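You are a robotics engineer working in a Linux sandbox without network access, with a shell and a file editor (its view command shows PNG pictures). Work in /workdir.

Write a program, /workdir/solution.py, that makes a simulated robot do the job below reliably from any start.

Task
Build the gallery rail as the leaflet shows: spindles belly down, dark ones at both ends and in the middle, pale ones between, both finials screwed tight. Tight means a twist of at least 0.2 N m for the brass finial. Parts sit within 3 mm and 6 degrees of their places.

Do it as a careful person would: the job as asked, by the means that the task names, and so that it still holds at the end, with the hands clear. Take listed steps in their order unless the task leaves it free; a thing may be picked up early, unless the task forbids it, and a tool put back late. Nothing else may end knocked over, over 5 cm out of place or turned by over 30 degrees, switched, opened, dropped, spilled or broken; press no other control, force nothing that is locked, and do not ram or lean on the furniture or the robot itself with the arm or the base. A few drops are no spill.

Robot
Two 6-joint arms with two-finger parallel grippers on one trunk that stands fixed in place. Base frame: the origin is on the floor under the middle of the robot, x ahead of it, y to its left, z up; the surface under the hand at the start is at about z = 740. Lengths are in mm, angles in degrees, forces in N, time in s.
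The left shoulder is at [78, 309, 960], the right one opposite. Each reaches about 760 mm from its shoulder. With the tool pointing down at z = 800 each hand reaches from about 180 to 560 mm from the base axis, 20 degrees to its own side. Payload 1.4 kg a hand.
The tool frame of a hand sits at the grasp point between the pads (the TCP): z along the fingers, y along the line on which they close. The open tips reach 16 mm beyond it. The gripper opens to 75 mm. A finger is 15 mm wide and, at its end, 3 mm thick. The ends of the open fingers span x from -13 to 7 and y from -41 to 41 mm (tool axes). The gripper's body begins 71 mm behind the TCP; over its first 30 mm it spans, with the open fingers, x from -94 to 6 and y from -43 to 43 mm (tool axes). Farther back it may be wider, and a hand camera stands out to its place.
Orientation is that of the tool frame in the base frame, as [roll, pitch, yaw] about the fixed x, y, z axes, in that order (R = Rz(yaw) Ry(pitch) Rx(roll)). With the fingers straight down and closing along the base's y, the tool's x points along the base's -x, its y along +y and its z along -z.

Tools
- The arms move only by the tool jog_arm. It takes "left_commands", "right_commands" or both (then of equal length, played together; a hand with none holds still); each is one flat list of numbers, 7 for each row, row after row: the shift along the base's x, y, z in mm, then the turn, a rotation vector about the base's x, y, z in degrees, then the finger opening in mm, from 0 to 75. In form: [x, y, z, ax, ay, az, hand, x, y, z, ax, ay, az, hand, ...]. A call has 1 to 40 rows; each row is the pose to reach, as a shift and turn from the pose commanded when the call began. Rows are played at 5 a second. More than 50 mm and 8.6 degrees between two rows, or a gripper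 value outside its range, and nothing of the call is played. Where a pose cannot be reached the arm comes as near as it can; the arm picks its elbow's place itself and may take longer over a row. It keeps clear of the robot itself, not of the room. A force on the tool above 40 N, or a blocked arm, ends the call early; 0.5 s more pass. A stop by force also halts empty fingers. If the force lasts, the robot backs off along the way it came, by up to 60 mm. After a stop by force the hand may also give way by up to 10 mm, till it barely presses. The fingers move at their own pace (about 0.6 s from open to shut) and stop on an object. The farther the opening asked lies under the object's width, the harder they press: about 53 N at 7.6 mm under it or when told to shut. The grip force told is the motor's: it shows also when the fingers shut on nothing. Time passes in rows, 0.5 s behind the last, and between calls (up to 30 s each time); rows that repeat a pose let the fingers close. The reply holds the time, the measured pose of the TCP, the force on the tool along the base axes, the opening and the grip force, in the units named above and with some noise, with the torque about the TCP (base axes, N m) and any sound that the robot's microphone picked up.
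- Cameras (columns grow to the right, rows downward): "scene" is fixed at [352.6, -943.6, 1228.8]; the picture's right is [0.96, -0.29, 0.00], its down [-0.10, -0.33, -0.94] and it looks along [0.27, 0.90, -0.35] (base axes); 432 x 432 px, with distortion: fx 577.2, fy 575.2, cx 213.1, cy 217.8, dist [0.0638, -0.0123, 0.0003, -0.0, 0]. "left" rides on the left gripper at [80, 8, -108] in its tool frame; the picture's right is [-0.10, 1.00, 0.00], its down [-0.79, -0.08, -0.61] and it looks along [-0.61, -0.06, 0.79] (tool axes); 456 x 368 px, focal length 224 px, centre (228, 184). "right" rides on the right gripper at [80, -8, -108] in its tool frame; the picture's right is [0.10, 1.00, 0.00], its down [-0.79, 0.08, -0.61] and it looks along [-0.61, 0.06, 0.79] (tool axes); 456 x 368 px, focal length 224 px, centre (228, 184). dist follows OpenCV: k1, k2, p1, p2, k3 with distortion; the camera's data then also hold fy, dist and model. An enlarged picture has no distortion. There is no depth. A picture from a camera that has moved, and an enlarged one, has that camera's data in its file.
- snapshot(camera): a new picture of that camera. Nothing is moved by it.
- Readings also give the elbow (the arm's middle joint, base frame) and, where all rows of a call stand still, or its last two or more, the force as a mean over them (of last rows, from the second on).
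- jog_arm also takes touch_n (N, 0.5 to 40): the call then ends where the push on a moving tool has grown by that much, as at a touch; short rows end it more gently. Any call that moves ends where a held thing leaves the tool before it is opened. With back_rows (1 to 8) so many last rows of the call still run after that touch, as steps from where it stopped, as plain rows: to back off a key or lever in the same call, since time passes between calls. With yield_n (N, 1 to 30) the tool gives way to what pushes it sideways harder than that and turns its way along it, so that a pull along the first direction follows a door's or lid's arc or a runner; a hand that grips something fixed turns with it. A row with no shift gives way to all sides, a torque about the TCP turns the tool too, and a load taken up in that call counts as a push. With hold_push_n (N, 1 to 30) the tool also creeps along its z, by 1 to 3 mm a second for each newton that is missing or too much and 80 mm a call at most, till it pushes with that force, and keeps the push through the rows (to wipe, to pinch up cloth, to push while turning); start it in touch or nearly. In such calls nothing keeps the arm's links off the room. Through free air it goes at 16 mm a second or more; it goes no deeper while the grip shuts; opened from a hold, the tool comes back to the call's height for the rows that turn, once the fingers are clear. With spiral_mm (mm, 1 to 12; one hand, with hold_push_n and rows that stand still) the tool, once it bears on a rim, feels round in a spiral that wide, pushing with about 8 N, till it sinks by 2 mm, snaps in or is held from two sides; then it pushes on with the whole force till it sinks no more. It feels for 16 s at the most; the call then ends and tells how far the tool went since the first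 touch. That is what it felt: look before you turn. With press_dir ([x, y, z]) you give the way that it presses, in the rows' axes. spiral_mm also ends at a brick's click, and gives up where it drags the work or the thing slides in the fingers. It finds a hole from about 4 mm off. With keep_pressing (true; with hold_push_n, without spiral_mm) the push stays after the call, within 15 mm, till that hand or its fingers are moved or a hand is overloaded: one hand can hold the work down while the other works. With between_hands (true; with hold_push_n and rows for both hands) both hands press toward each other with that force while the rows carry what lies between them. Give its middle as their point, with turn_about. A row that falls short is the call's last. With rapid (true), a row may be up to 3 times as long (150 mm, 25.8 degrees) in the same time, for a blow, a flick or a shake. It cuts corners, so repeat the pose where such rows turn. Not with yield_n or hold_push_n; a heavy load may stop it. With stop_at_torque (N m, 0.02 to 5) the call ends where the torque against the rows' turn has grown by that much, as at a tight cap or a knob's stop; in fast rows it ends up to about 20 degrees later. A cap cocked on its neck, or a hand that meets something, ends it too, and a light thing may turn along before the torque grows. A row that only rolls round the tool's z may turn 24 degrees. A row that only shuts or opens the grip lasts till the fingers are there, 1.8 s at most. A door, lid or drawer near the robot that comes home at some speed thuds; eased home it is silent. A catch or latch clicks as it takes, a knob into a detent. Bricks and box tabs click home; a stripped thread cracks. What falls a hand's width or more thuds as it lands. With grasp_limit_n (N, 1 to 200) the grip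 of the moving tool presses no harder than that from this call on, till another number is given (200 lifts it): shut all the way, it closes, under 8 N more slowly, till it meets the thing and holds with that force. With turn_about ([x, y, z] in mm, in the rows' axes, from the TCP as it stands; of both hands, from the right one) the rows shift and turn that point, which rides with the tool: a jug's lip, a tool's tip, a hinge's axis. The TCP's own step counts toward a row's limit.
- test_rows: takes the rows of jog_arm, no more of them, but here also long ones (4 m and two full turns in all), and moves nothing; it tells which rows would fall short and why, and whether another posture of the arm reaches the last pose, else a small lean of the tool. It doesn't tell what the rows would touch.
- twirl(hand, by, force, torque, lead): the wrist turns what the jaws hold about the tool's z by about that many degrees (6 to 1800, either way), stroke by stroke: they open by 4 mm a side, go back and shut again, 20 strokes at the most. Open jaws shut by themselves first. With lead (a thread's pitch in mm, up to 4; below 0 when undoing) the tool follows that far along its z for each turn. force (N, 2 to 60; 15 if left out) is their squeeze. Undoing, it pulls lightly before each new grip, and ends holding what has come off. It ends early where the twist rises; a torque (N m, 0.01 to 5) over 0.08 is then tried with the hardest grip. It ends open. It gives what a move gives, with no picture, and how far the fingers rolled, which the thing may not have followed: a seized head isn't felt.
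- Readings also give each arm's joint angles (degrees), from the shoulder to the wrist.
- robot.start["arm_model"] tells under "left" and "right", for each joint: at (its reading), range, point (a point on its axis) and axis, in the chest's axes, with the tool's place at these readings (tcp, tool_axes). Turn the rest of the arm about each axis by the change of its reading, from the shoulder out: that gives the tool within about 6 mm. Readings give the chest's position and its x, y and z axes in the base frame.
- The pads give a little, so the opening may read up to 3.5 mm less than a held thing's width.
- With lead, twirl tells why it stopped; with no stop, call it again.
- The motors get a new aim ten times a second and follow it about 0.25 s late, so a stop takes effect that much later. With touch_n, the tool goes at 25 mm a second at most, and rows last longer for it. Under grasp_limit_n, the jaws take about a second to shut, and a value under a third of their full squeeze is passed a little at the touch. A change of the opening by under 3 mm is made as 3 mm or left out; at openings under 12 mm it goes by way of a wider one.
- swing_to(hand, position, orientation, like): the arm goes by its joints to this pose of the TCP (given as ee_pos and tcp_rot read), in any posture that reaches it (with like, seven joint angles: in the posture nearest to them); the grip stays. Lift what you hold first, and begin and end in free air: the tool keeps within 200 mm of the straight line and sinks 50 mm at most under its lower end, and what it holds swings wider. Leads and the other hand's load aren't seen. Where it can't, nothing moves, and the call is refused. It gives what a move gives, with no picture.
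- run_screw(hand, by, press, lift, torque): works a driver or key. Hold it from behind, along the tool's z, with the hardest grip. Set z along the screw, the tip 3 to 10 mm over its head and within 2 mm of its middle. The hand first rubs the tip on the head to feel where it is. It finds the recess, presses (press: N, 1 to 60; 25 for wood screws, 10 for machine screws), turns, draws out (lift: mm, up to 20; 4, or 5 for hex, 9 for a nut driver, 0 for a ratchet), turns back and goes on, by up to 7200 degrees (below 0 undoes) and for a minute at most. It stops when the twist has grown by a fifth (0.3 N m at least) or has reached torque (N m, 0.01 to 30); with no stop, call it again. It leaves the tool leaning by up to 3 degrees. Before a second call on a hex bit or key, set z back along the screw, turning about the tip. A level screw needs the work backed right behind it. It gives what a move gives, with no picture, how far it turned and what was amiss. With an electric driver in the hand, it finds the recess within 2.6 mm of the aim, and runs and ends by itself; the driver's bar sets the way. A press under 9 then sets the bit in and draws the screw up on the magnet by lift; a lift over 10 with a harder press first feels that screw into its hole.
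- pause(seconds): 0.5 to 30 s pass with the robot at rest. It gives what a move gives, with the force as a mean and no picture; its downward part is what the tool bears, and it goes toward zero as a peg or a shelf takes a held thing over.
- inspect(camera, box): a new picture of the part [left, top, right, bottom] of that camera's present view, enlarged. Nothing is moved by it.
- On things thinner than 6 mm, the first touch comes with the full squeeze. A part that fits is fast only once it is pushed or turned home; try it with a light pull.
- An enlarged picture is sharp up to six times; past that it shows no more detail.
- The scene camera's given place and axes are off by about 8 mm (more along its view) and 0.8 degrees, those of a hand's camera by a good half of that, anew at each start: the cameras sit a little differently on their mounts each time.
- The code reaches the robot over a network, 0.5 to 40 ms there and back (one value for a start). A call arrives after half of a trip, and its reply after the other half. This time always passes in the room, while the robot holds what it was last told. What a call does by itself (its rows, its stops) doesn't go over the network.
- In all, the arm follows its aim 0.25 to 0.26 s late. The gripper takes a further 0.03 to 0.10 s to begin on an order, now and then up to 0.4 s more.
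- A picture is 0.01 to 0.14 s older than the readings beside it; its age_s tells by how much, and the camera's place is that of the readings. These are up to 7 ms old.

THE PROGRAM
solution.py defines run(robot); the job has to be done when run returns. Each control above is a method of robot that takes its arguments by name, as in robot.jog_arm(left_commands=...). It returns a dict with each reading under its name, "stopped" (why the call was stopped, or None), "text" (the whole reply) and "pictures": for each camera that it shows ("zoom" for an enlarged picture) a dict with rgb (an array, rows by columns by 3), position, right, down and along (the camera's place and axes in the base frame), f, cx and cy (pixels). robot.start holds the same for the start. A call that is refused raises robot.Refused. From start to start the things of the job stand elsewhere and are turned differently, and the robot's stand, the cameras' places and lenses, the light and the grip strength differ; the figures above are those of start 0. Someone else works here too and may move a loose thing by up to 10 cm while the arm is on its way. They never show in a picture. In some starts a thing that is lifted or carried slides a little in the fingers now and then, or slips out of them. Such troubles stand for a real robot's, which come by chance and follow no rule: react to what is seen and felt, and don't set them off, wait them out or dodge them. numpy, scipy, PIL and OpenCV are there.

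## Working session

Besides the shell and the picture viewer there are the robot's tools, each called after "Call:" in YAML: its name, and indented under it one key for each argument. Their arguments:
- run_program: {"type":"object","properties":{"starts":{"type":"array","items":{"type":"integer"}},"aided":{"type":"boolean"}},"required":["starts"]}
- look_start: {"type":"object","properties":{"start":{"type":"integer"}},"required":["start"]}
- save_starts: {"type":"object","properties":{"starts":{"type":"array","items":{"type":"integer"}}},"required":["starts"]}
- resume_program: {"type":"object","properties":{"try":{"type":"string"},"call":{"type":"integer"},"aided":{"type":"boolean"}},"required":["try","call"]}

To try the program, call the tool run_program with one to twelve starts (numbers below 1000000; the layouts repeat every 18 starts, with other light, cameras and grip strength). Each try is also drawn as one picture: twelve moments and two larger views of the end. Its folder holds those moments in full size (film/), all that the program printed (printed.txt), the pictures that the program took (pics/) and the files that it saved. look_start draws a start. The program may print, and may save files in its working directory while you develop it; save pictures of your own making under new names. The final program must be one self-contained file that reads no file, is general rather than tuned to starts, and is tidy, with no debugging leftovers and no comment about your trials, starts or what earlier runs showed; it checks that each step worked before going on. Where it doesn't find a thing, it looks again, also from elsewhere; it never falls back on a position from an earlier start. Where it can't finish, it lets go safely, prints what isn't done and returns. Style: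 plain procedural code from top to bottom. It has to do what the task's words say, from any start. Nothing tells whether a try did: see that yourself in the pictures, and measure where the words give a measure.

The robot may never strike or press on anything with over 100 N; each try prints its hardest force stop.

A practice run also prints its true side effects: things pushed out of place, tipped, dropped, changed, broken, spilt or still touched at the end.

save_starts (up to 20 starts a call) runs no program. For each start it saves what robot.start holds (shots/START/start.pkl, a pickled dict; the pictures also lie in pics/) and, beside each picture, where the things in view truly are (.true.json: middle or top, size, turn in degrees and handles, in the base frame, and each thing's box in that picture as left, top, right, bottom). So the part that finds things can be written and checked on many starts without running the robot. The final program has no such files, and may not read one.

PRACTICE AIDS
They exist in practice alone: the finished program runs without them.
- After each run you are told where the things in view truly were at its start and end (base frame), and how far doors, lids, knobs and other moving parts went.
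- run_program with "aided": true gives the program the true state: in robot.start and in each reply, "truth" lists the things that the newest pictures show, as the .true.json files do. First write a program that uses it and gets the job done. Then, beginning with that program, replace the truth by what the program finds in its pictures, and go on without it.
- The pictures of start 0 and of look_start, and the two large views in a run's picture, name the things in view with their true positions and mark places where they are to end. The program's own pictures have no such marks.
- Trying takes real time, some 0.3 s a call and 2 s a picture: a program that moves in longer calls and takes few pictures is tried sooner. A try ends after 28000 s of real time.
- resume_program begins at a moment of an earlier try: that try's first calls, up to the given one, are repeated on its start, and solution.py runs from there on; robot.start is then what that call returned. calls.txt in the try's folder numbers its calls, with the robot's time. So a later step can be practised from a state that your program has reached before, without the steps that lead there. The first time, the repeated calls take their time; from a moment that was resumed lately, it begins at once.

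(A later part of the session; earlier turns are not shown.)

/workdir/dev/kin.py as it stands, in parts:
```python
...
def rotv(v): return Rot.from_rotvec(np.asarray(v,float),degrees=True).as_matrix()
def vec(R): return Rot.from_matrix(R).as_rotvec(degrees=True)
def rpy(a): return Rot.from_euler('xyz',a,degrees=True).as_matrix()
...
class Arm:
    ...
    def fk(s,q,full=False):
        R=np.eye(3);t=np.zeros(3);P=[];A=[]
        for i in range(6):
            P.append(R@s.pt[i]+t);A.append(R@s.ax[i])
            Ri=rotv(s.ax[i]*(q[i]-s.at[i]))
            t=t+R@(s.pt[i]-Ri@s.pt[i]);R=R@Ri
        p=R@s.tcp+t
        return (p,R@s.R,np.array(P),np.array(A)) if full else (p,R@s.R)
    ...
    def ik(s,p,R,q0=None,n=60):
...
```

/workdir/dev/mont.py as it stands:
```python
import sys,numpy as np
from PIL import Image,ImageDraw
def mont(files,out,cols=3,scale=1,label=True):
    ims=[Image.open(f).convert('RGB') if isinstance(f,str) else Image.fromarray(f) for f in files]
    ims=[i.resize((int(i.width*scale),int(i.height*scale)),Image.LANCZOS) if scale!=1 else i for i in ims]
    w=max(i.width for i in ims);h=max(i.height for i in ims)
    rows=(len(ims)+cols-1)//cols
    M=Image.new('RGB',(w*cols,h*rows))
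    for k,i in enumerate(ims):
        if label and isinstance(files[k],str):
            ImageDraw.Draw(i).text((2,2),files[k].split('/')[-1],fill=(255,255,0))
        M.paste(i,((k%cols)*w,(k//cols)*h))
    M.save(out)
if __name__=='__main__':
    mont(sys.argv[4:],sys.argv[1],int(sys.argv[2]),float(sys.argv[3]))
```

Call:
run_program:
  starts: [4,7,22]
  aided: true

```text
start 4: the program ran to its end; ended at 179 s after 282 calls; force stops 0; side effects: none; picture: runs/005_start4/film.png
truly, at the start (base frame, mm): bottom rail middle [541.0, -85.0, 798.0], turned -82.0 degrees; top rail middle [412.0, -76.0, 747.0], turned -82.0 degrees; end post middle [561.0, 291.0, 775.0], turned 78.0 degrees; end post middle [341.0, -504.0, 775.0], turned -78.0 degrees; dark spindle middle [509.0, 199.0, 797.0], turned -86.0 degrees; pale spindle middle [552.0, 203.0, 797.0], turned -86.0 degrees; pale spindle middle [555.0, -402.0, 797.0], turned -91.0 degrees; dark spindle middle [511.0, -401.0, 797.0], turned -91.0 degrees; dark spindle middle [596.0, 206.0, 797.0], turned -86.0 degrees; pale spindle middle [467.0, -401.0, 797.0], turned -91.0 degrees; pale spindle middle [640.0, 209.0, 797.0], turned -86.0 degrees; dark spindle middle [599.0, -402.0, 797.0], turned -91.0 degrees; brass finial middle [478.0, 341.0, 757.0], turned -91.0 degrees; brass finial middle [511.0, -472.0, 757.0], turned -116.0 degrees; spindle block middle [533.0, -401.0, 751.0], turned -91.0 degrees; spindle block middle [574.0, 204.0, 751.0], turned -86.0 degrees
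truly, at the end (base frame, mm): bottom rail middle [541.0, -85.0, 798.0], turned -82.0 degrees; top rail middle [412.0, -76.0, 747.0], turned -82.0 degrees; end post middle [561.0, 291.0, 775.0], turned 78.0 degrees; end post middle [341.0, -504.0, 775.0], turned -78.0 degrees; dark spindle middle [509.0, 199.0, 797.0], turned -86.0 degrees; pale spindle middle [552.0, 203.0, 797.0], turned -86.0 degrees; pale spindle middle [555.0, -402.0, 797.0], turned -91.0 degrees; dark spindle middle [511.0, -401.0, 797.0], turned -91.0 degrees; dark spindle middle [596.0, 206.0, 797.0], turned -86.0 degrees; pale spindle middle [467.0, -401.0, 797.0], turned -91.0 degrees; pale spindle middle [640.0, 209.0, 797.0], turned -86.0 degrees; dark spindle middle [599.0, -402.0, 797.0], turned -91.0 degrees; brass finial middle [478.0, 341.0, 757.0], turned -91.0 degrees; brass finial middle [511.0, -472.0, 757.0], turned -116.0 degrees; spindle block middle [533.0, -401.0, 751.0], turned -91.0 degrees; spindle block middle [574.0, 204.0, 751.0], turned -86.0 degrees
.3  1.6 -0.6] [0.3 0.6 0.1] [ 0.1   0.62 -0.53  0.45 -0.34  0.06] [2.0, 0.58, 0.67]
right 5 [-0.6 -1.  -1.4] [-0.2  0.4 -0.3] [-0.03  0.2   0.01  0.25  0.19  0.25] [-0.26, -0.12, -0.31]
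right 6 [-0.3  0.1 -1.1] [-0.1 -0.2 -0.2] [ 0.1  -0.3   0.52 -0.64  0.22  0.23] [-0.92, 0.41, -0.12]
right 7 [-0.  -0.4 -1.9] [-0.   0.2  0.2] [-0.08  0.28  0.06 -0.13 -0.07 -0.23] [1.59, -0.4, 0.31]
right 8 [ 0.1 -1.1 -0.1] [-0.1 -0.4  0.3] [-0.04 -0.38  0.45 -0.42  0.04 -0.37] [-0.75, -0.38, -0.48]
right 9 [ 0.5 -0.  -0.1] [ 0.3 -0.5  0.1] [-0.08 -0.53  0.64 -0.68 -0.11 -0.17] [-1.9, -1.12, -1.01]
right 10 [-2.8  1.  -0.3] [-0.3  0.3 -0.1] [ 0.24 -0.52  0.57  0.19  0.48  0.03] [-1.61, 0.65, -0.34]
right 11 [ 0.1 -0.5  0.7] [ 0.2 -0.2  0.2] [-0.1  -0.13  0.08 -0.03 -0.23 -0.37] [-1.79, -0.31, -0.6]
right 12 [-0.6  0.2  0.7] [-0.3 -0.6 -0. ] [ 0.18 -0.72  0.75 -0.62  0.32  0.23] [-1.84, 0.37, -0.5]
right 13 [-0.3 -0.1  0. ] [ 0.3 -0.4  0.2] [-0.06 -0.54  0.83 -0.66 -0.24 -0.28] [-1.96, -0.65, -1.11]
right 14 [ 2.   0.3 -1.4] [ 0.2 -0.1  0.2] [-0.13  0.36 -0.09 -0.42 -0.28 -0.29] [2.03, 0.15, 0.44]
right 15 [-1.   0.5 -0.7] [-0.2  0.3  0.1] [ 0.27  0.19 -0.14  0.33  0.22  0.13] [1.44, 0.69, 0.35]
right 16 [-2.1 -0.  -0.3] [-0.2 -0.2 -0.1] [ 0.06 -0.6   0.95 -0.63  0.23  0.12] [-3.23, 0.87, -0.6]
right 17 [ 1.7  0.3 -0.7] [ 0.1 -0.1  0.4] [ 0.09  0.33 -0.2  -0.06 -0.17 -0.29] [1.66, -0.56, -0.54]
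right 18 [-0.2  0.7  1.1] [ 0.2 -0.2 -0.2] [ 0.18 -0.13 -0.01 -0.03  0.02  0.23] [-1.0, -0.98, -0.31]
right 19 [-0.9  1.1 -0.2] [-0.2  0.1 -0.1] [ 0.28 -0.28  0.36 -0.33  0.23  0.47] [-1.23, 0.93, -0.4]
right 20 [-0.2  0.3  0.1] [ 0.2 -0.3  0.2] [ 0.02 -0.28  0.29 -0.3  -0.16 -0.14] [-1.51, -0.97, -0.88]
right 21 [-0.9  0.7 -0.5] [-0.2  0.6  0.3] [ 0.2   0.39 -0.38  0.6  -0.   -0.22] [1.01, 0.29, 0.4]
right 22 [-2.9 -0.  -1.2] [-0.1  0.2 -0.4] [ 0.13 -0.44  0.69 -0.08  0.42  0.34] [-1.18, 0.19, -0.64]
right 23 [-0.1  1.7 -0. ] [ 0.4 -0.2  0.2] [ 0.04 -0.26  0.3  -0.2  -0.41  0.06] [-1.02, 0.71, -0.7]
right 24 [0.5 0.2 1.5] [ 0.5 -0.3  0. ] [-0.15 -0.4   0.2  -0.27 -0.28 -0.2 ] [-1.92, -1.37, -0.46]
right 25 [-1.   0.  -3.7] [-0.6  0.4  0.1] [0.24 0.37 0.13 0.09 0.48 0.02] [1.87, 1.19, 0.19]
right 26 [-0.2 -0.2  1. ] [-0.2 -0.2 -0.3] [ 0.12 -0.48  0.52 -0.54  0.31  0.31] [-0.69, 0.3, 0.0]
right 27 [0.1 1.5 0.8] [ 0.5 -0.2  0.1] [ 0.04 -0.13  0.08 -0.3  -0.28 -0.08] [-1.97, -1.45, -0.7]
right 28 [-0.1 -1.2 -2.6] [-0.4  0.4  0. ] [-0.12  0.37 -0.02  0.22  0.07 -0.21] [1.93, 1.16, 0.88]

start 7: the program ran to its end; ended at 187 s after 282 calls; force stops 0; side effects: none; picture: runs/005_start7/film.png
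truly, at the start (base frame, mm): bottom rail middle [599.0, -46.0, 798.0], turned -96.0 degrees; top rail middle [435.0, -55.0, 747.0], turned -89.0 degrees; end post middle [505.0, 189.0, 775.0], turned -50.0 degrees; end post middle [365.0, -156.0, 775.0], turned 176.0 degrees; dark spindle middle [522.0, 255.0, 797.0], turned -85.0 degrees; pale spindle middle [566.0, 259.0, 797.0], turned -85.0 degrees; pale spindle middle [581.0, -352.0, 797.0], turned -96.0 degrees; dark spindle middle [538.0, -347.0, 797.0], turned -96.0 degrees; dark spindle middle [609.0, 263.0, 797.0], turned -85.0 degrees; pale spindle middle [494.0, -343.0, 797.0], turned -96.0 degrees; pale spindle middle [653.0, 267.0, 797.0], turned -85.0 degrees; dark spindle middle [625.0, -357.0, 797.0], turned -96.0 degrees; brass finial middle [499.0, 374.0, 757.0], turned -56.0 degrees; brass finial middle [507.0, -430.0, 757.0], turned -89.0 degrees; spindle block middle [588.0, 261.0, 751.0], turned -85.0 degrees; spindle block middle [560.0, -350.0, 751.0], turned -96.0 degrees
truly, at the end (base frame, mm): bottom rail middle [599.0, -46.0, 798.0], turned -96.0 degrees; top rail middle [435.0, -55.0, 747.0], turned -89.0 degrees; end post middle [505.0, 189.0, 775.0], turned -50.0 degrees; end post middle [365.0, -156.0, 775.0], turned 176.0 degrees; dark spindle middle [522.0, 255.0, 797.0], turned -85.0 degrees; pale spindle middle [566.0, 259.0, 797.0], turned -85.0 degrees; pale spindle middle [581.0, -352.0, 797.0], turned -96.0 degrees; dark spindle middle [538.0, -347.0, 797.0], turned -96.0 degrees; dark spindle middle [609.0, 263.0, 797.0], turned -85.0 degrees; pale spindle middle [494.0, -343.0, 797.0], turned -96.0 degrees; pale spindle middle [653.0, 267.0, 797.0], turned -85.0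 degrees; dark spindle middle [625.0, -357.0, 797.0], turned -96.0 degrees; brass finial middle [507.0, -430.0, 757.0], turned -89.0 degrees; spindle block middle [588.0, 261.0, 751.0], turned -85.0 degrees; spindle block middle [560.0, -350.0, 751.0], turned -96.0 degrees
 2.4 -0.9] [-0.1  0.2  0.3] [ 0.48  0.15 -0.01  0.05  0.18  0.24] [1.56, -0.02, 0.49]
right 5 [1.  3.6 2.5] [ 0.3 -0.2  0.4] [ 0.3   0.41 -1.28  0.59 -0.24 -0.09] [0.08, 0.16, 0.17]
right 6 [ 2.4  1.5 -1.2] [ 0.2 -0.2  0.3] [ 0.05  0.49 -0.27 -0.39 -0.2  -0.17] [1.74, 0.48, 0.47]
right 7 [-0.9  0.3 -1.2] [-0.4  0.5 -0.1] [ 0.2   0.34 -0.16  0.34  0.37  0.32] [1.46, 1.03, 0.63]
right 8 [-2.4  0.2  0.5] [-0.1 -0.1 -0.4] [ 0.07 -0.76  1.11 -0.64  0.25  0.53] [-3.08, 0.7, -0.73]
right 9 [ 1.2  0.7 -0.9] [0.2 0.2 0.3] [ 0.04  0.6  -0.3   0.08 -0.31 -0.01] [1.29, -0.15, -0.07]
right 10 [-0.7  1.7 -0.5] [ 0.2 -0.   0.2] [ 0.2   0.06  0.17 -0.28 -0.12  0.01] [-1.04, -1.55, -0.36]
right 11 [ 0.1 -1.1 -0.4] [-0.2 -0.  -0.3] [-0.08 -0.07  0.03 -0.13  0.2   0.09] [-1.71, 0.4, -0.81]
right 12 [ 0.9 -0.6  0.8] [ 0.4 -0.2  0.4] [-0.31 -0.26  0.11 -0.18 -0.32 -0.51] [-2.32, -0.93, -0.58]
right 13 [-1.1 -0.6 -0.5] [-0.2  0.2  0.1] [-0.01 -0.18  0.26  0.01 -0.08 -0.25] [-1.45, -1.57, -0.52]
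right 14 [ 1.6  1.3 -1.5] [-0.1 -0.2 -0.3] [ 0.19  0.4   0.03 -0.52  0.33  0.43] [1.81, 1.04, 0.65]
right 15 [-1.7 -1.4 -0.7] [-0.   0.1 -0.5] [-0.16 -0.3   0.36 -0.08  0.27  0.34] [-1.63, 0.33, -0.15]
right 16 [1.5 1.1 1.3] [ 0.4 -0.3  0.1] [ 0.06  0.07 -0.31 -0.03 -0.43 -0.  ] [-0.64, 0.6, -0.11]
right 17 [-0.6 -0.7  0.8] [ 0.4 -0.1  0.2] [-0.14 -0.38  0.56 -0.46 -0.32 -0.11] [-1.12, -0.62, -0.48]
right 18 [-0.6 -2.   4.5] [-0.2 -0.4 -0.4] [-0.18 -0.57  0.04  0.02  0.17  0.19] [-2.61, 0.9, -0.71]
right 19 [-1.3  0.9  0.9] [ 0.1 -0.   0.5] [ 0.14 -0.23  0.26 -0.27 -0.17 -0.25] [-1.75, -1.46, -0.53]
right 20 [-1.6 -2.  -0.6] [-0.4  0.2 -0.5] [ 0.01 -0.11  0.22  0.21  0.55  0.24] [1.6, 0.53, 0.47]
right 21 [-0.3 -0.9 -0.8] [ 0.   0.2 -0.3] [-0.13  0.15 -0.05  0.01 -0.07  0.09] [1.44, 0.52, 0.41]
right 22 [ 0.2 -0.7  3.7] [ 0.  -1.   0.5] [ 0.03 -1.09  0.9  -0.74  0.34 -0.38] [3.3, 1.17, 2.09]
right 23 [-1.3  0.5 -3.8] [-0.1  0.3 -0.4] [ 0.08  0.11  0.75 -0.75  0.29  0.41] [0.7, -0.39, -0.37]
right 24 [-0.8 -0.1  0.6] [ 0.2 -0.   0.2] [-0.04 -0.3   0.34 -0.13 -0.18 -0.16] [-1.4, -1.06, -0.69]
right 25 [ 1.4  1.  -0.4] [-0.4  0.2 -0.3] [ 0.27  0.79 -0.67  0.22  0.48  0.35] [1.62, 1.17, 0.31]
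right 26 [ 1.9  0.1 -0.9] [-0.1 -0.2 -0.4] [ 0.03  0.16  0.03 -0.56  0.1   0.4 ] [-1.9, 0.96, -0.65]
right 27 [-2.1  0.6 -0. ] [ 0.   0.2 -0.1] [ 0.19 -0.36  0.44 -0.11 -0.04  0.32] [-1.12, -0.59, -0.12]
right 28 [ 0.4 -0.2 -0.6] [0.  0.  0.2] [-0.14  0.1   0.16 -0.25 -0.09 -0.19] [-0.22, -0.69, -0.48]

start 22: the program ran to its end; ended at 180 s after 282 calls; force stops 0; side effects: none; picture: runs/005_start22/film.png
truly, at the start (base frame, mm): bottom rail middle [541.0, -85.0, 798.0], turned -82.0 degrees; top rail middle [412.0, -76.0, 747.0], turned -82.0 degrees; end post middle [561.0, 291.0, 775.0], turned 78.0 degrees; end post middle [341.0, -504.0, 775.0], turned -78.0 degrees; dark spindle middle [509.0, 199.0, 797.0], turned -86.0 degrees; pale spindle middle [552.0, 203.0, 797.0], turned -86.0 degrees; pale spindle middle [555.0, -402.0, 797.0], turned -91.0 degrees; dark spindle middle [511.0, -401.0, 797.0], turned -91.0 degrees; dark spindle middle [596.0, 206.0, 797.0], turned -86.0 degrees; pale spindle middle [467.0, -401.0, 797.0], turned -91.0 degrees; pale spindle middle [640.0, 209.0, 797.0], turned -86.0 degrees; dark spindle middle [599.0, -402.0, 797.0], turned -91.0 degrees; brass finial middle [478.0, 341.0, 757.0], turned -91.0 degrees; brass finial middle [511.0, -472.0, 757.0], turned -116.0 degrees; spindle block middle [574.0, 204.0, 751.0], turned -86.0 degrees; spindle block middle [533.0, -401.0, 751.0], turned -91.0 degrees
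truly, at the end (base frame, mm): bottom rail middle [541.0, -85.0, 798.0], turned -82.0 degrees; top rail middle [412.0, -76.0, 747.0], turned -82.0 degrees; end post middle [561.0, 291.0, 775.0], turned 78.0 degrees; end post middle [341.0, -504.0, 775.0], turned -78.0 degrees; dark spindle middle [509.0, 199.0, 797.0], turned -86.0 degrees; pale spindle middle [552.0, 203.0, 797.0], turned -86.0 degrees; pale spindle middle [555.0, -402.0, 797.0], turned -91.0 degrees; dark spindle middle [511.0, -401.0, 797.0], turned -91.0 degrees; dark spindle middle [596.0, 206.0, 797.0], turned -86.0 degrees; pale spindle middle [467.0, -401.0, 797.0], turned -91.0 degrees; pale spindle middle [640.0, 209.0, 797.0], turned -86.0 degrees; dark spindle middle [599.0, -402.0, 797.0], turned -91.0 degrees; brass finial middle [478.0, 341.0, 757.0], turned -91.0 degrees; brass finial middle [511.0, -472.0, 757.0], turned -116.0 degrees; spindle block middle [574.0, 204.0, 751.0], turned -86.0 degrees; spindle block middle [533.0, -401.0, 751.0], turned -91.0 degrees
0.6 -0.7] [0.1 0.5 0.1] [-0.1   0.12 -0.04  0.25 -0.24 -0.13] [1.9, 0.49, 0.69]
right 5 [ 1.1 -3.9 -0.5] [-0.2  0.2 -0.2] [-0.62  0.1  -0.1   0.25 -0.11 -0.33] [0.88, 0.55, 0.12]
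right 6 [-1.6  0.4  1.3] [-0.2 -0.2 -0.2] [ 0.12 -0.72  0.53 -0.16  0.22  0.35] [-1.45, 0.6, -0.65]
right 7 [ 0.5  1.  -1.1] [0.2 0.1 0. ] [ 0.14  0.27  0.06 -0.24 -0.26  0.09] [2.11, -0.2, 0.26]
right 8 [ 0.5 -0.  -1.3] [ 0.2 -0.3  0.2] [-0.03 -0.19  0.44 -0.62 -0.15 -0.14] [-1.25, -0.78, -0.83]
right 9 [-0.2 -0.6  0.3] [ 0.3 -0.4  0.2] [-0.07 -0.62  0.62 -0.58 -0.22 -0.35] [-1.66, -1.13, -0.76]
right 10 [-4.  -1.7  0. ] [-0.1  0.5 -0. ] [-0.25 -0.45  0.29  0.78  0.08 -0.35] [-1.54, 0.88, -0.38]
right 11 [-1.8 -1.3  0.1] [ 0.2 -0.3 -0.1] [-0.19 -0.74  0.88 -0.44 -0.13 -0.05] [-1.67, -0.45, -0.58]
right 12 [-0.5  0.7  0.3] [-0.3 -0.1 -0. ] [ 0.29 -0.33  0.36 -0.33  0.32  0.26] [-1.91, 0.32, -0.77]
right 13 [-0.6 -0.2  1.2] [ 0.1 -0.5 -0. ] [-0.05 -0.74  0.82 -0.66 -0.04  0.04] [-1.49, -0.76, -0.34]
right 14 [ 1.4 -1.4 -1.9] [ 0.1 -0.   0. ] [-0.33  0.15  0.31 -0.53 -0.18 -0.28] [1.54, 0.13, 0.11]
right 15 [ 0.6  0.6 -1.2] [-0.2  0.1 -0.2] [ 0.29  0.38 -0.14 -0.07  0.43  0.35] [1.55, 0.81, 0.35]
right 16 [ 1.5 -0.5 -0.5] [-0.2 -0.3 -0.1] [ 0.07 -0.12  0.26 -0.65  0.23  0.14] [-0.68, 0.62, -0.1]
right 17 [ 4.5  0.7 -2.5] [ 0.  -0.2  0.3] [ 0.3   0.81 -0.29 -0.67 -0.07  0.03] [1.91, -0.09, 0.21]
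right 18 [ 1.8 -0.6 -0.7] [ 0.2 -0.3 -0.1] [-0.21 -0.02  0.18 -0.63 -0.08 -0.14] [-1.34, -1.32, -0.81]
right 19 [-0.2  0.5  0.9] [-0.4 -0.1 -0.1] [ 0.3  -0.41  0.18 -0.25  0.43  0.4 ] [-1.86, 1.36, -1.02]
right 20 [-0.5 -0.2  2.3] [ 0.3 -0.6 -0.1] [ 0.04 -0.78  0.39 -0.21 -0.06  0.08] [-0.54, -0.48, -0.09]
right 21 [-1.2  1.6  0.3] [0.1 0.2 0.2] [ 0.32 -0.01 -0.18  0.3  -0.09  0.2 ] [0.95, 0.36, 0.48]
right 22 [-2.7  0.1  1.3] [0.  0.1 0.1] [-0.06 -0.56  0.09  0.62 -0.07 -0.05] [-1.18, 0.58, -0.79]
right 23 [-0.9  2.8  0.9] [ 0.3 -0.4  0.1] [ 0.25 -0.67  0.5  -0.21 -0.31  0.28] [-1.1, 0.8, -0.59]
right 24 [1.6 1.4 1. ] [ 0.4 -0.5  0.2] [ 0.05 -0.2  -0.   -0.58 -0.08 -0.19] [-2.21, -1.81, -0.7]
right 25 [-1.4 -2.3 -3.9] [-0.6  0.7 -0.3] [-0.05  0.38  0.22  0.29  0.29  0.04] [0.51, 0.54, -0.22]
right 26 [-0.1 -0.6  1.5] [-0.1 -0.3 -0.1] [ 0.02 -0.3   0.14 -0.25  0.11  0.12] [-2.32, 0.94, -0.95]
right 27 [-0.5 -2.2  0.6] [ 0.5 -0.4 -0.1] [-0.24 -1.02  1.46 -0.9  -0.18 -0.25] [-2.25, -1.67, -1.37]
right 28 [-0.6 -1.7 -2.5] [-0.2  0.6  0.3] [-0.21  0.18  0.16  0.13 -0.33 -0.4 ] [1.62, 0.87, 0.63]
```

```bash
cd /workdir; ls runs/005_start4/pics/*_left.png | head -13 | tail -12 | xargs python3 dev/mont.py out/a.png 4 0.85;  ls runs/005_start4/pics/*_zoom.png | head -12 | xargs python3 dev/mont.py out/b.png 4 0.85; du -sh runs; df -h . | tail -1
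```

```text
386M	runs
/dev/vda        252G  1.8G   80G   3% /
```

View /workdir/out/a.png

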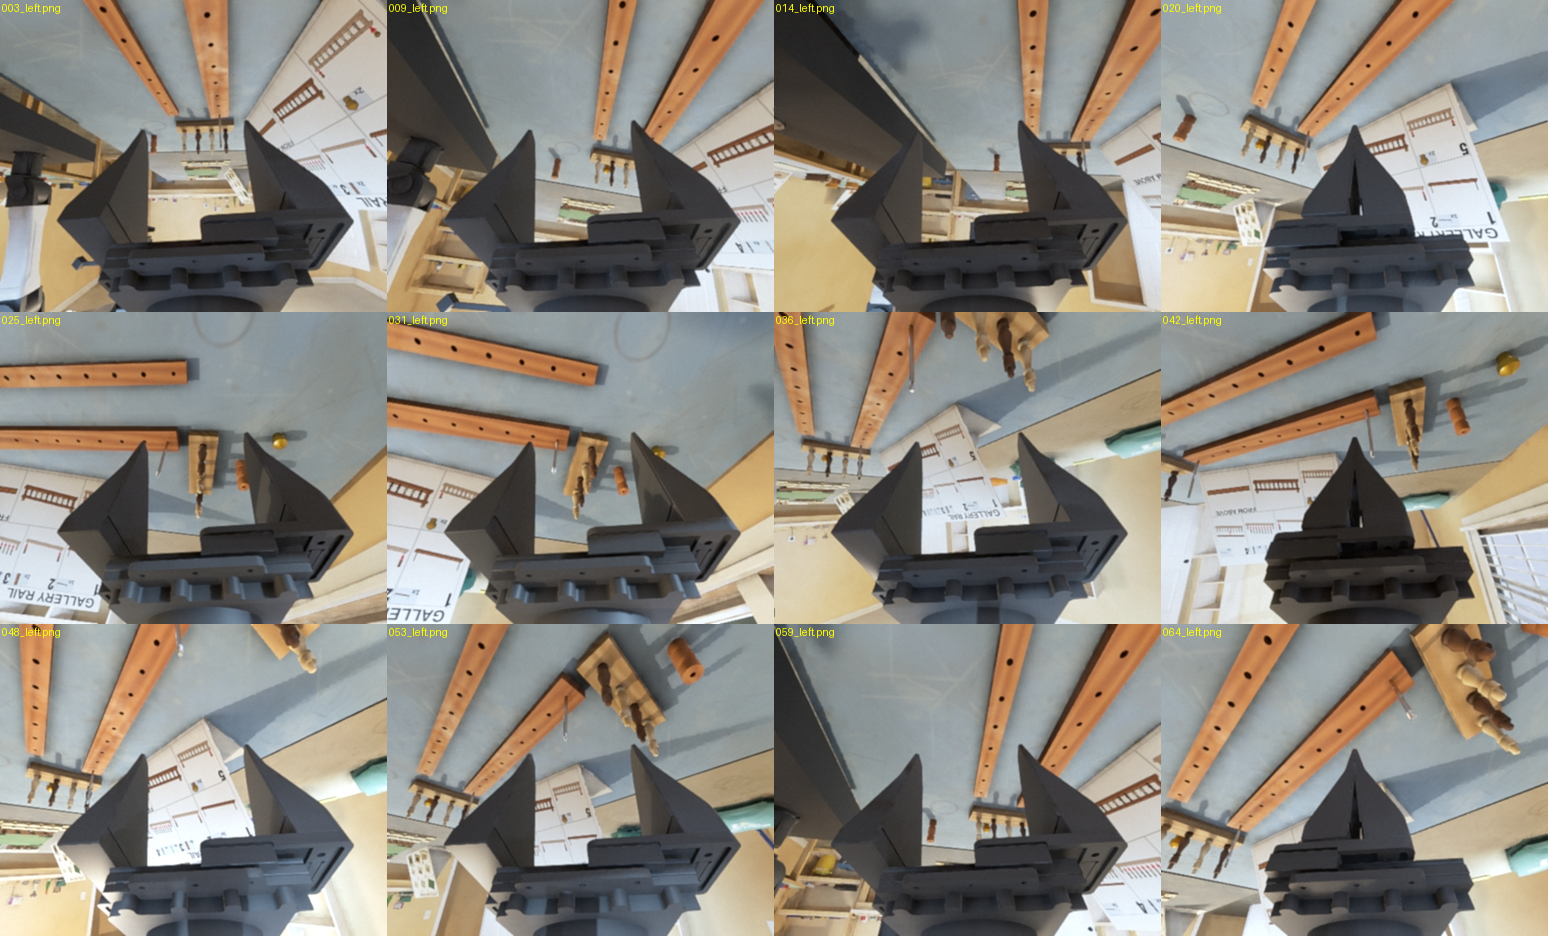

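View /workdir/out/b.png

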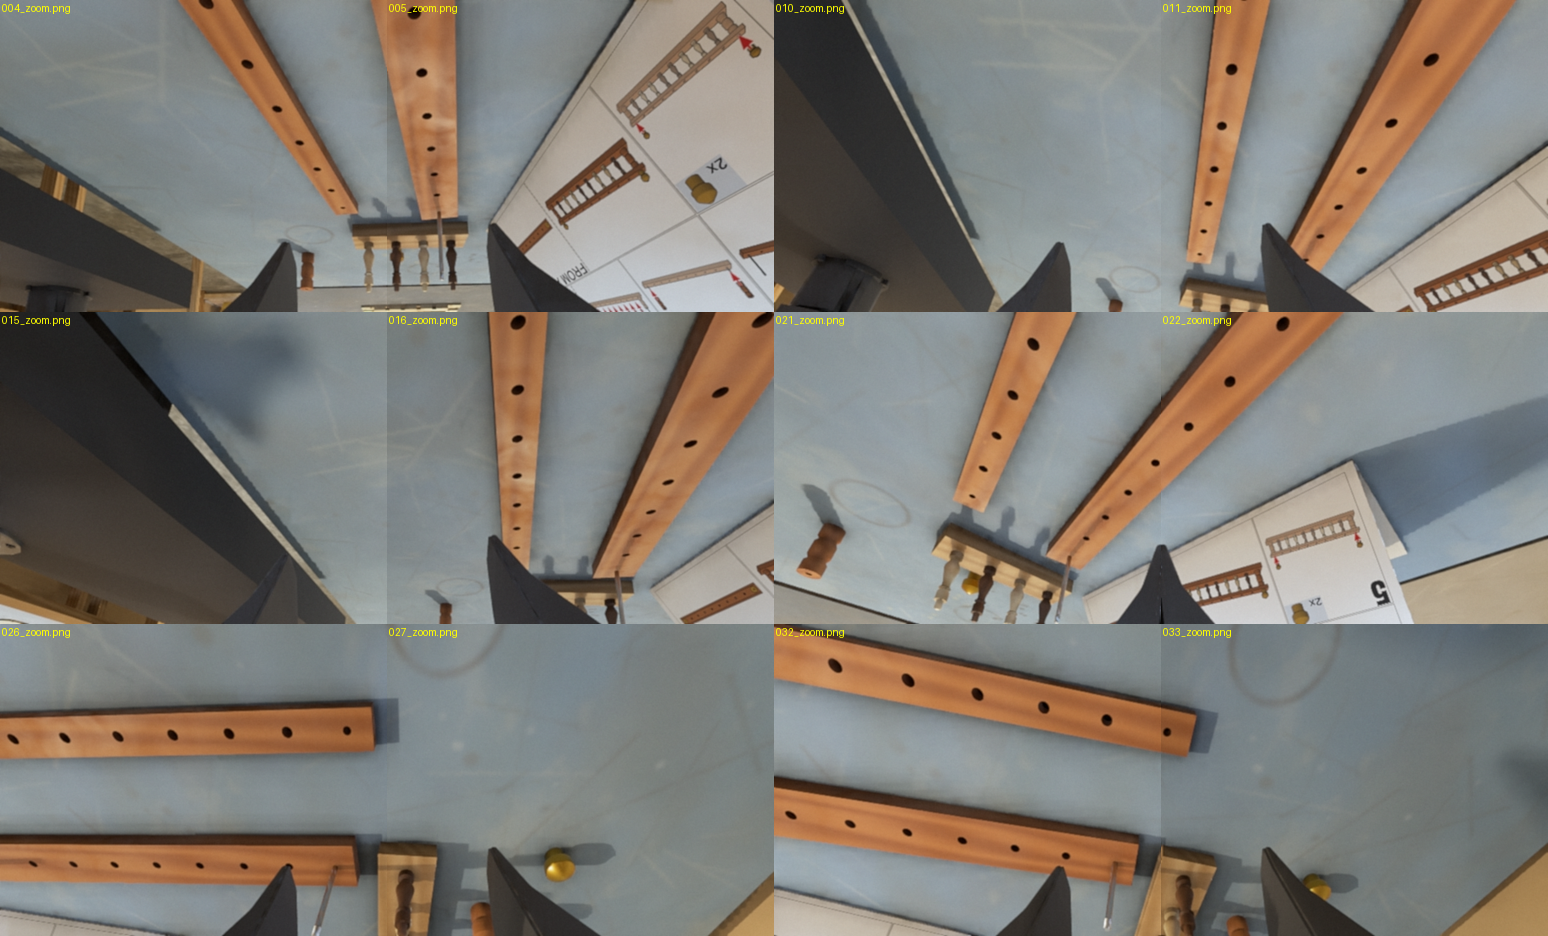

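```bash
cd /workdir; cat > dev/h1.py <<'E'
import pickle,sys;sys.path.insert(0,'dev')
from kin import *
import cv2
from scipy import ndimage as ndi
np.set_printoptions(precision=2,suppress=True,linewidth=160)
def holes(rgb):
    f=cv2.GaussianBlur(rgb.astype(np.float32),(0,0),0.8)
    r,g,b=f[...,0],f[...,1],f[...,2]
    k=cv2.getStructuringElement(cv2.MORPH_ELLIPSE,(31,31))
    bg=cv2.morphologyEx(r,cv2.MORPH_CLOSE,k)
    wood=(r>1.25*g)&(r>1.6*b)&(r>60)
    lab,n=ndi.label(r<0.6*bg)
    out=[]
    for i,sl in enumerate(ndi.find_objects(lab)):
        if min(sl[0].start,sl[1].start)<4 or sl[0].stop>r.shape[0]-4 or sl[1].stop>r.shape[1]-4: continue
        s=tuple(slice(a.start-4,a.stop+4) for a in sl)
        m=lab[s]==i+1
        if not 6<=m.sum()<900: continue
        ring=ndi.binary_dilation(m,iterations=3)&~ndi.binary_dilation(m,iterations=1)
        if wood[s][ring].mean()<0.93: continue
        hi=np.median(r[s][ring]); lo=r[s][m].min()
        w=np.clip((hi*0.85-r[s])/(hi*0.85-max(lo,0.45*hi)+1e-6),0,1)*ndi.binary_dilation(m,iterations=2)
        if lo>0.5*hi: continue
        y,x=np.mgrid[s]
        out.append([(w*x).sum()/w.sum(),(w*y).sum()/w.sum(),w.sum()])
    return np.array(out).reshape(-1,3)
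def axes(p): return np.array([p['right'],p['down'],p['along']]).T
def onplane(p,uv,z):
    d=np.c_[(uv[:,0]-p['cx'])/p['f'],(uv[:,1]-p['cy'])/p['f'],np.ones(len(uv))]@axes(p).T
    return p['position']+d*((z-p['position'][2])/d[:,2])[:,None]
if __name__=='__main__':
    L=pickle.load(open('runs/005_start4/log.pkl','rb'))
    T={t['name']:t for t in L[0]['truth']}
    for p in L[13:19]+L[100:106]:
        H=holes(p['rgb']); W=onplane(p,H,756)
        c=np.array(T['bottom rail']['centre']);R=rotv([0,0,T['bottom rail']['yaw']])
        W=(W-c)@R
        print(p['cam'],p['box'],p['f'],p['cx'],p['cy']); print(W[np.lexsort((W[:,0],W[:,1]//70))][:,:2].T)
E
python3 dev/h1.py
```

```text
left None 224.1 228.0 184.0
[[-241.47 -194.84 -148.4  -102.2   -56.24  -10.48   35.29 -287.4 ]
 [-123.25 -121.82 -120.35 -118.89 -117.78 -116.73 -115.61   54.28]]
left [0, 10, 228, 194] 448.1 456.0 348.0
[[-241.73 -195.16 -148.67 -102.4   -56.38  -10.46   35.3  -119.13  -71.07  -23.21   24.6    72.13  119.32]
 [-122.78 -121.43 -120.1  -118.73 -117.51 -116.36 -115.17   13.88   14.54   15.53   16.67   17.75   18.33]]
left [228, 10, 456, 194] 448.1 0.0 348.0
[]
left None 224.1 228.0 184.0
[[-233.19 -186.33 -139.48  -92.6   -45.79    1.01 -111.89  -63.25  -14.57   34.41   83.36]
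 [-124.01 -122.83 -121.4  -120.12 -119.14 -118.19   12.8    13.48   14.58   15.83   17.06]]
left [0, 10, 228, 194] 448.1 456.0 348.0
[[-186.68 -139.85  -92.88  -46.03    0.82 -161.26 -112.36  -63.57  -14.7    34.18   83.11]
 [-122.51 -121.29 -120.05 -118.97 -117.92   11.82   12.89   13.93   15.01   16.23   17.48]]
left [228, 10, 456, 194] 448.1 0.0 348.0
[]
right None 224.1 228.0 184.0
[[ 148.84  195.97  113.87  163.13]
 [-117.39 -113.72   23.04   27.71]]
right [0, 10, 228, 194] 448.1 456.0 348.0
[[ 195.57   64.55  113.12  162.42  296.72]
 [-113.92   19.19   23.41   28.37  279.67]]
right [228, 10, 456, 194] 448.1 0.0 348.0
[[ -76.8   -33.28   10.94   56.03  101.81  148.3   -29.82   17.06]
 [-132.97 -130.03 -127.04 -123.91 -120.73 -117.32    9.8    14.58]]
right None 224.1 228.0 184.0
[[ -50.     -2.89   44.99   92.99  141.68  190.92  111.4   163.  ]
 [-120.49 -117.87 -114.96 -112.   -108.86 -105.58   36.58   40.57]]
right [0, 10, 228, 194] 448.1 456.0 348.0
[[  92.6   141.36  190.65    8.99   59.52  110.73  162.61]
 [-111.82 -108.73 -105.53   29.43   33.39   36.95   41.11]]
right [228, 10, 456, 194] 448.1 0.0 348.0
[[-189.79 -143.91  -97.57  -50.76   -3.55   44.29 -318.3  -188.03  -90.59  -41.03]
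 [-129.11 -125.79 -123.14 -120.34 -117.65 -114.84   16.47   14.61   21.63   25.62]]
```

```bash
cd /workdir; cat > dev/h2.py <<'E'
from h1 import *
from scipy.optimize import least_squares
def model(g):
    # g: bx,by,byaw,tx,ty,tyaw,pitch,rod,zb
    s=(np.arange(8)-3.5)*g[6]
    ub=np.array([np.cos(np.radians(g[2])),np.sin(np.radians(g[2]))]);ut=np.array([np.cos(np.radians(g[5])),np.sin(np.radians(g[5]))])
    B=np.c_[g[:2]+s[:,None]*ub,np.full(8,g[8])]
    s=np.r_[s,-g[7],g[7]]
    return np.vstack([B,np.c_[g[3:5]+s[:,None]*ut,np.full(10,754)]])
def load(run):
    L=pickle.load(open(run+'/log.pkl','rb'))
    T={t['name']:t for t in L[0]['truth']}
    g=np.array([*T['bottom rail']['centre'][:2],T['bottom rail']['yaw'],*T['top rail']['centre'][:2],T['top rail']['yaw'],46,210,758.])
    V=[]
    for i in range(1,len(L),3):
        rays=[]
        for p in L[i+1:i+3]:
            H=holes(p['rgb']); rays.append(np.c_[(H[:,0]+.5-p['cx'])/p['f'],(H[:,1]+.5-p['cy'])/p['f']])
        p=L[i];h=p['cam'];st=p['state']
        V.append(dict(h=h,rays=np.vstack(rays),C=Rot.from_matrix(axes(p)).as_matrix(),c=np.array(p['position']),q=np.array(st[h+'_joint angles'])[J],p=np.array(st[h+'_ee_pos']),R=rpy(st[h+'_tcp_rot']),cmd=p['cmd'][h],pic=p))
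    return L[0],g,V
def proj(C,c,X):
    Y=(X-c)@C; z=np.maximum(Y[:,2:],1); return Y[:,:2]/z
if __name__=='__main__':
  for run in sys.argv[1:]:
    st,g,V=load(run); X=model(g)
    for h in('left','right'):
        W=[v for v in V if v['h']==h]
        def cam(v,x): return v['R']@rotv(x[:3])@v['R'].T@rotv(x[6:9])@v['C'],v['c']+v['R']@x[3:6]
        def res(x):
            o=[]
            for v in W:
                P=proj(*cam(v,x),X); d=v['rays'][:,None]-P[None]; j=np.linalg.norm(d,axis=2).argmin(1)
                o.append(d[np.arange(len(j)),j].ravel()*224)
            return np.r_[np.concatenate(o),x[3:6]/3,x[6:9]]
        best=None;rng=np.random.default_rng(0)
        for k in range(8):
            r=least_squares(res,np.r_[rng.normal(0,3,3),np.zeros(6)],loss='cauchy',f_scale=2,max_nfev=30)
            if best is None or r.cost<best.cost: best=r
        print(run,h,best.x,np.median(abs(best.fun)))
        for v in W:
            C,c=cam(v,best.x)
            for it,thr in enumerate((9,4,2)):
                P=proj(C,c,X); d=np.linalg.norm(v['rays'][:,None]-P[None],axis=2)*224; j=d.argmin(1); ok=d.min(1)<thr
                if ok.sum()<4: break
                f=lambda x: np.r_[(proj(rotv(x[:3])@C,c+x[3:],X[j[ok]])-v['rays'][ok]).ravel()*224/.3,x[:3]/2,x[3:]/5]
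                x=least_squares(f,np.zeros(6),loss='cauchy',f_scale=3).x; C=rotv(x[:3])@C;c=c+x[3:]
            v.update(j=j[ok],m=v['rays'][ok],Ct=C,ct=c); v.pop('pic')
    pickle.dump((st,g,V),open(run+'/match.pkl','wb'))
    print([(len(v['j']),len(v['rays'])) for v in V])
E
python3 dev/h2.py runs/005_start4 runs/005_start7 runs/005_start22
```

```text
runs/005_start4 left [ 1.92  0.34  0.2  -7.12 17.36 -9.81  0.8   2.65 -0.8 ] 2.898388899235231
runs/005_start4 right [-0.39  0.95  3.05 -5.15  1.02 -0.03 -0.18  2.41  0.2 ] 2.9231264211815895
[(11, 11), (10, 10), (12, 12), (11, 11), (13, 13), (11, 11), (10, 10), (15, 16), (12, 13), (14, 15), (11, 11), (12, 12), (16, 17), (13, 13), (11, 12), (5, 10), (10, 11), (9, 10), (10, 10), (9, 9), (9, 10), (10, 10), (6, 7), (2, 11), (12, 12), (14, 14), (9, 9), (14, 14), (9, 10), (12, 15), (15, 16), (10, 11), (17, 20), (12, 13), (16, 17), (14, 16), (12, 13), (13, 15), (13, 13), (11, 14), (15, 19), (12, 13), (15, 15), (12, 15), (2, 8), (15, 18), (10, 11), (14, 14), (16, 18), (14, 15), (15, 15), (10, 11), (11, 14), (11, 14), (2, 10), (8, 15)]
runs/005_start7 left [ -2.22   0.39  -1.26   7.7  -14.72   5.83  -4.29  -2.93  -2.11] 2.1854007385542773
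runs/005_start7 right [ 1.4   1.47  0.08 -5.26 13.38  2.06  0.37 -3.24 -0.46] 1.2886017886247463
[(11, 12), (8, 8), (11, 11), (9, 12), (1, 14), (7, 8), (8, 11), (10, 11), (15, 16), (8, 13), (11, 12), (16, 19), (15, 17), (6, 15), (10, 12), (15, 16), (10, 11), (8, 10), (14, 15), (7, 12), (14, 14), (15, 16), (16, 18), (13, 15), (15, 16), (16, 18), (17, 19), (13, 14), (9, 9), (10, 11), (9, 9), (5, 5), (9, 10), (14, 15), (10, 10), (7, 8), (3, 3), (12, 12), (7, 8), (10, 11), (8, 8), (13, 13), (6, 6), (10, 11), (10, 11), (5, 5), (8, 11), (13, 13), (9, 10), (12, 15), (6, 7), (17, 18), (10, 11), (8, 9), (5, 5), (7, 7)]
runs/005_start22 left [ 2.01  0.93 -0.6  -5.42 16.36  3.69  0.82  2.81 -1.13] 2.8652230222439137
runs/005_start22 right [ -0.24   2.2    3.21 -12.15   3.69   1.67  -0.18   1.76   0.66] 2.9886538406484675
[(11, 11), (11, 11), (11, 11), (11, 11), (13, 13), (11, 11), (10, 10), (13, 13), (11, 12), (14, 15), (11, 11), (10, 10), (16, 17), (11, 11), (10, 11), (5, 10), (10, 11), (5, 8), (10, 10), (9, 9), (9, 10), (9, 9), (7, 8), (3, 12), (11, 12), (13, 13), (11, 11), (13, 14), (9, 9), (11, 12), (13, 14), (10, 11), (16, 17), (10, 11), (15, 15), (15, 16), (12, 12), (11, 11), (12, 12), (11, 13), (15, 18), (12, 12), (15, 15), (9, 10), (0, 7), (16, 17), (9, 9), (13, 13), (15, 15), (12, 12), (14, 14), (10, 11), (10, 14), (11, 12), (11, 11), (8, 12)]
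```

```bash
cd /workdir; cat > dev/h3.py <<'E'
from h2 import *
def prep(st,V):
    arms={h:Arm(st,h) for h in('left','right')}
    for v in V:
        a=arms[v['h']]; p,R,P,A=a.fk(v['q'],True); v['P']=P;v['A']=A
        # gravity torque with rough masses
        com=[(P[1]+P[2])/2,(P[2]+P[3])/2,P[3],P[4],P[5]+R[:,2]*50]; m=[1.47,.98,.47,.4,.7]; own=[1,2,3,4,5]
        v['tau']=np.array([sum(np.cross(c-P[i],[0,0,-9.81*mm])@A[i]/1000 for c,mm,o in zip(com,m,own) if o>=i) for i in range(6)])
        v['fkerr']=np.r_[p-v['p'],vec(R@v['R'].T)]
        qc,_=a.ik(*v['cmd'],v['q']); v['lag']=qc-v['q']
def true_cam(v,x,use):
    d=x[:6].copy()
    if 'g' in use: d+=x[12:18]*v['tau']
    if 'b' in use: d+=x[18:24]*np.tanh(v['tau']/.05)
    if 'l' in use: d+=x[24:30]*np.tanh(v['lag']/.1)
    if 's' in use: d+=x[30:36]*np.radians(v['q']-[0,30,70,40,90,0])
    C=v['C']@rotv(x[6:9]); c=v['c']+v['C']@x[9:12]
    for i in range(5,-1,-1):
        Ri=rotv(v['A'][i]*d[i]); C=Ri@C; c=v['P'][i]+Ri@(c-v['P'][i])
    if 'B' in use:
        Ri=rotv(x[36:39]); C=Ri@C; c=v['P'][0]+Ri@(c-v['P'][0])+x[39:42]
    return C,c
N=42
sig=np.r_[[3]*6,[.6]*3,[4]*3,[.5]*6,[1]*6,[.5]*6,[1]*6,[1]*3,[3]*3]
if __name__=='__main__':
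  for run in sys.argv[2:]:
    st,g,V=pickle.load(open(run+'/match.pkl','rb')); prep(st,V)
    V=[v for v in V if len(v['j'])>=.7*len(v['rays'])]
    print(run,'fkerr',np.std([v['fkerr'] for v in V],axis=0))
    for use in sys.argv[1].split(','):
        def res(x):
            X=model(g+x[2*N:])
            o=[(proj(*true_cam(v,x[N:2*N] if v['h']=='right' else x[:N],use),X[v['j']])-v['m']).ravel()*224/.2 for v in V]
            return np.r_[np.concatenate(o),x[:N]/sig,x[N:2*N]/sig,x[2*N:]/[.3,.3,.3,.3,.3,.3,1,3,2]]
        r=least_squares(res,np.zeros(2*N+9),loss='soft_l1',f_scale=3,max_nfev=25)
        print(use,'median px',np.median(abs(r.fun[:-2*N-9]))*.2, 'geo',g+r.x[2*N:])
        for k in (0,N):
            x=r.x[k:k+N]; print('   off',x[:6],'cam',x[6:12],*[f'\n       {n} {x[12+6*i:18+6*i]}' for i,n in enumerate('gblsB') if n in use])
E
time python3 dev/h3.py o,g,gb,gbl,gblsB runs/005_start4
```

```text
runs/005_start4 fkerr [0.22 0.19 0.28 0.04 0.05 0.05]
o median px 0.32086735524373733 geo [526.19 -84.7  -81.53 396.38 -76.76 -81.52  47.86 215.33 757.15]
   off [-1.27  0.99  0.1   3.14 -2.95 -2.79] cam [-0.73  0.47 -0.66 -2.48  8.22 -3.38]
   off [-0.39  0.78  0.21  2.52 -0.8   1.98] cam [ 0.17  0.1  -0.06  0.34  1.23 -1.41]
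g median px 0.2627159720481323 geo [524.04 -83.13 -81.36 394.73 -75.53 -81.34  47.77 214.92 757.83]
   off [-1.3  -1.09  2.43  2.54 -2.98 -1.87] cam [-0.71  0.05  0.15 -1.7   6.89 -0.59] 
       g [-0.    0.09 -0.18  0.47  1.03  0.  ]
   off [-0.15 -0.25 -0.08  2.39 -0.83  1.92] cam [ 0.08  0.1   0.04  0.14 -0.66  0.68] 
       g [0.   0.05 0.13 0.32 0.61 0.  ]
gb median px 0.24645667299760943 geo [523.79 -83.45 -81.41 394.53 -75.76 -81.38  47.76 214.87 757.83]
   off [-1.26 -0.99  2.7   2.19 -2.98 -1.62] cam [-0.74 -0.14  0.32 -0.92  7.14 -0.38] 
       g [-0.    0.09 -0.27  0.59  0.67  0.  ] 
       b [ 0.   -0.11  0.29  0.28  0.1   0.05]
   off [-0.18 -0.34 -0.1  -5.13 -0.83  1.89] cam [ 0.1   0.08  0.09  0.14 -0.33  0.63] 
       g [-0.    0.05  0.17  0.22  0.28  0.  ] 
       b [-0.   -0.04 -0.01  7.46  0.08  0.01]
gbl median px 0.17805577445586973 geo [523.73 -84.26 -81.43 394.68 -76.58 -81.44  47.65 214.47 757.96]
   off [-1.15 -0.86  2.05  2.23 -2.97 -1.94] cam [-0.74  0.12  0.05 -1.93  7.    0.09] 
       g [-0.    0.1  -0.18  0.61  0.61  0.  ] 
       b [-0.   -0.1   0.22  0.28  0.11 -0.  ] 
       l [-0.09 -0.03 -0.01 -0.01 -0.01 -0.04]
   off [-0.3  -0.59  0.54 -9.65 -0.82  1.8 ] cam [-0.02  0.01  0.07  0.77 -1.92  1.66] 
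       g [0.   0.07 0.03 0.51 0.81 0.  ] 
       b [ 0.   -0.07  0.06 12.07  0.04 -0.01] 
       l [-0.11 -0.02  0.01  0.01  0.01  0.03]
gblsB median px 0.12522511277401716 geo [540.99 -84.9  -81.93 411.85 -76.14 -81.82  47.73 214.96 758.83]
   off [-0.64  0.95 -0.24  2.68 -2.92 -1.56] cam [-0.76 -0.13  0.29 -0.67  5.02  1.91] 
       g [-0.    0.01  0.1   0.42  0.24  0.  ] 
       b [ 0.    0.11 -0.03  0.31  0.12  0.01] 
       l [-0.09 -0.04 -0.01 -0.01 -0.   -0.02] 
       s [ 0.01  0.53  0.15 -0.18 -0.56  0.12] 
       B [-0.11 -1.11  0.07 15.78  3.8   0.54]
   off [-0.49 -4.64  0.77 -1.07 -0.87  1.99] cam [ 0.06 -0.   -0.16  1.4  -1.5   1.28] 
       g [ 0.    0.49 -0.29  0.55  0.68  0.  ] 
       b [-0.   -0.46  0.09  4.67  0.03  0.01] 
       l [-0.12 -0.02 -0.   -0.01  0.01  0.02] 
       s [-0.29 -3.06  0.37  0.07  0.07 -0.15] 
       B [ 0.1   0.2  -0.05 14.23  0.56 -6.64]
real	0m41.188s
user	0m49.935s
sys	0m0.146s
```

```bash
cd /workdir; sed -i 's/46,210,758\./430\/9,215,758./' dev/h2.py; python3 dev/h2.py runs/005_start4 runs/005_start7 runs/005_start22 >/dev/null; sed -i 's/\[.3,.3,.3,.3,.3,.3,1,3,2\]/[.03,.03,.3,.03,.03,.3,.001,.001,.001]/; s/\[1\]\*3,\[3\]\*3\]/[1]*3,[15]*3]/; s/\[1\]\*6,\[.5\]\*6,\[1\]\*6/[.1]*6,[.1]*6,[.5]*6/' dev/h3.py;  time python3 dev/h3.py B,glB runs/005_start4 runs/005_start7 runs/005_start22
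```

```text
runs/005_start4 fkerr [0.21 0.2  0.28 0.04 0.05 0.05]
B median px 0.5475974396469074 geo [539.93 -84.78 -81.5  408.66 -76.14 -81.46  47.78 215.   758.  ]
   off [-0.79  1.81  0.59  1.95 -2.77 -1.54] cam [-0.93 -0.54  0.19  0.54  2.52 -0.96] 
       B [ 0.33 -2.23  0.79  2.39 -1.34  0.6 ]
   off [-0.39  1.61  0.54  1.21 -0.91  1.19] cam [ 0.32 -0.15  0.69  0.24  0.66  0.61] 
       B [-0.12 -1.27 -0.38  3.04  1.27  0.01]
glB median px 0.35302416368851675 geo [539.44 -84.73 -81.4  408.66 -76.37 -81.41  47.78 215.   758.  ]
   off [-0.78  2.36 -0.13  2.6  -2.85 -1.68] cam [-1.09 -0.36  0.15  0.68  2.61  0.89] 
       g [ 0.   -0.02 -0.07  0.82  1.32 -0.  ] 
       l [-0.09 -0.07 -0.04 -0.03 -0.05 -0.02] 
       B [ 0.25 -1.81  0.78  2.62 -0.99  1.08]
   off [-0.38  2.74 -0.29  2.13 -0.82  1.41] cam [ 0.31 -0.03  0.41  0.48  0.28  0.97] 
       g [ 0.   -0.06 -0.09  0.4   0.39 -0.  ] 
       l [-0.11 -0.06 -0.03 -0.    0.   -0.03] 
       B [-0.09 -1.16 -0.37  3.38  1.06  0.13]
runs/005_start7 fkerr [0.21 0.25 0.29 0.05 0.05 0.06]
B median px 0.32784219789419566 geo [599.16 -46.   -95.88 434.84 -55.   -89.03  47.78 215.   758.  ]
   off [-0.54  3.22 -1.34 -4.51 -1.78 -0.62] cam [ 0.    0.14  0.03 -1.5  -0.44 -7.18] 
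       B [ -0.49  -1.3    0.06 -20.83   2.26   3.97]
   off [-0.16  0.83 -0.13 -2.64  0.65  0.36] cam [ 0.36 -0.43 -0.05  1.53  5.83 -0.32] 
       B [-0.15 -0.25 -0.02 -9.71  1.88  1.89]
glB median px 0.21888382384382998 geo [599.06 -46.   -96.   434.94 -55.   -89.09  47.78 215.   758.  ]
   off [-0.44  2.26 -1.65 -4.19 -1.8  -1.2 ] cam [-0.06  0.49 -0.48 -2.55 -0.76 -6.17] 
       g [0.   0.01 0.07 0.04 0.26 0.  ] 
       l [-0.12 -0.01  0.    0.01 -0.08  0.  ] 
       B [ -0.23  -0.92   0.05 -19.37   2.65   2.87]
   off [-0.11 -0.95  1.08 -2.85  0.61  0.91] cam [ 0.3  -0.11 -0.5   0.39  3.56  3.37] 
       g [-0.    0.07 -0.06  0.58  1.39  0.  ] 
       l [-0.05  0.    0.01  0.01  0.    0.04] 
       B [-0.   -0.04 -0.01 -7.28  1.31  2.94]
runs/005_start22 fkerr [0.21 0.22 0.28 0.04 0.06 0.05]
B median px 0.2653305870194549 geo [542.08 -84.88 -81.69 412.19 -76.32 -81.64  47.78 215.   758.  ]
   off [-0.62  2.29  0.49  2.08 -2.91 -1.35] cam [ 0.09 -0.27 -0.08  0.81  1.26  6.43] 
       B [-0.19 -1.42  0.54 10.43  0.47  0.38]
   off [-0.36  0.29  0.33  2.59 -0.85  1.98] cam [-0.09  0.46 -0.26  1.02  1.06  3.9 ] 
       B [-0.21  0.08 -0.31 14.62  2.01 -0.99]
glB median px 0.2862425937843476 geo [538.42 -84.89 -81.61 408.2  -76.49 -81.57  47.78 215.   758.  ]
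   off [-0.66  3.   -0.4   2.15 -2.88 -1.57] cam [ 0.01 -0.2  -0.33  0.93  2.43  4.12] 
       g [-0.   -0.03  0.11 -0.39 -0.62 -0.  ] 
       l [-0.03 -0.   -0.    0.01  0.01 -0.04] 
       B [ 0.02 -1.47  0.64  4.38 -0.86  0.46]
   off [-0.36  2.18 -0.77  2.48 -0.81  1.89] cam [-0.08  0.46 -0.16  0.97  1.14  4.32] 
       g [-0.   -0.06  0.06  0.    0.3   0.  ] 
       l [-0.03 -0.04 -0.04 -0.04  0.06  0.04] 
       B [-0.11 -0.62 -0.35  6.17  1.41 -0.28]
real	1m0.890s
user	1m11.969s
sys	0m0.280s
```

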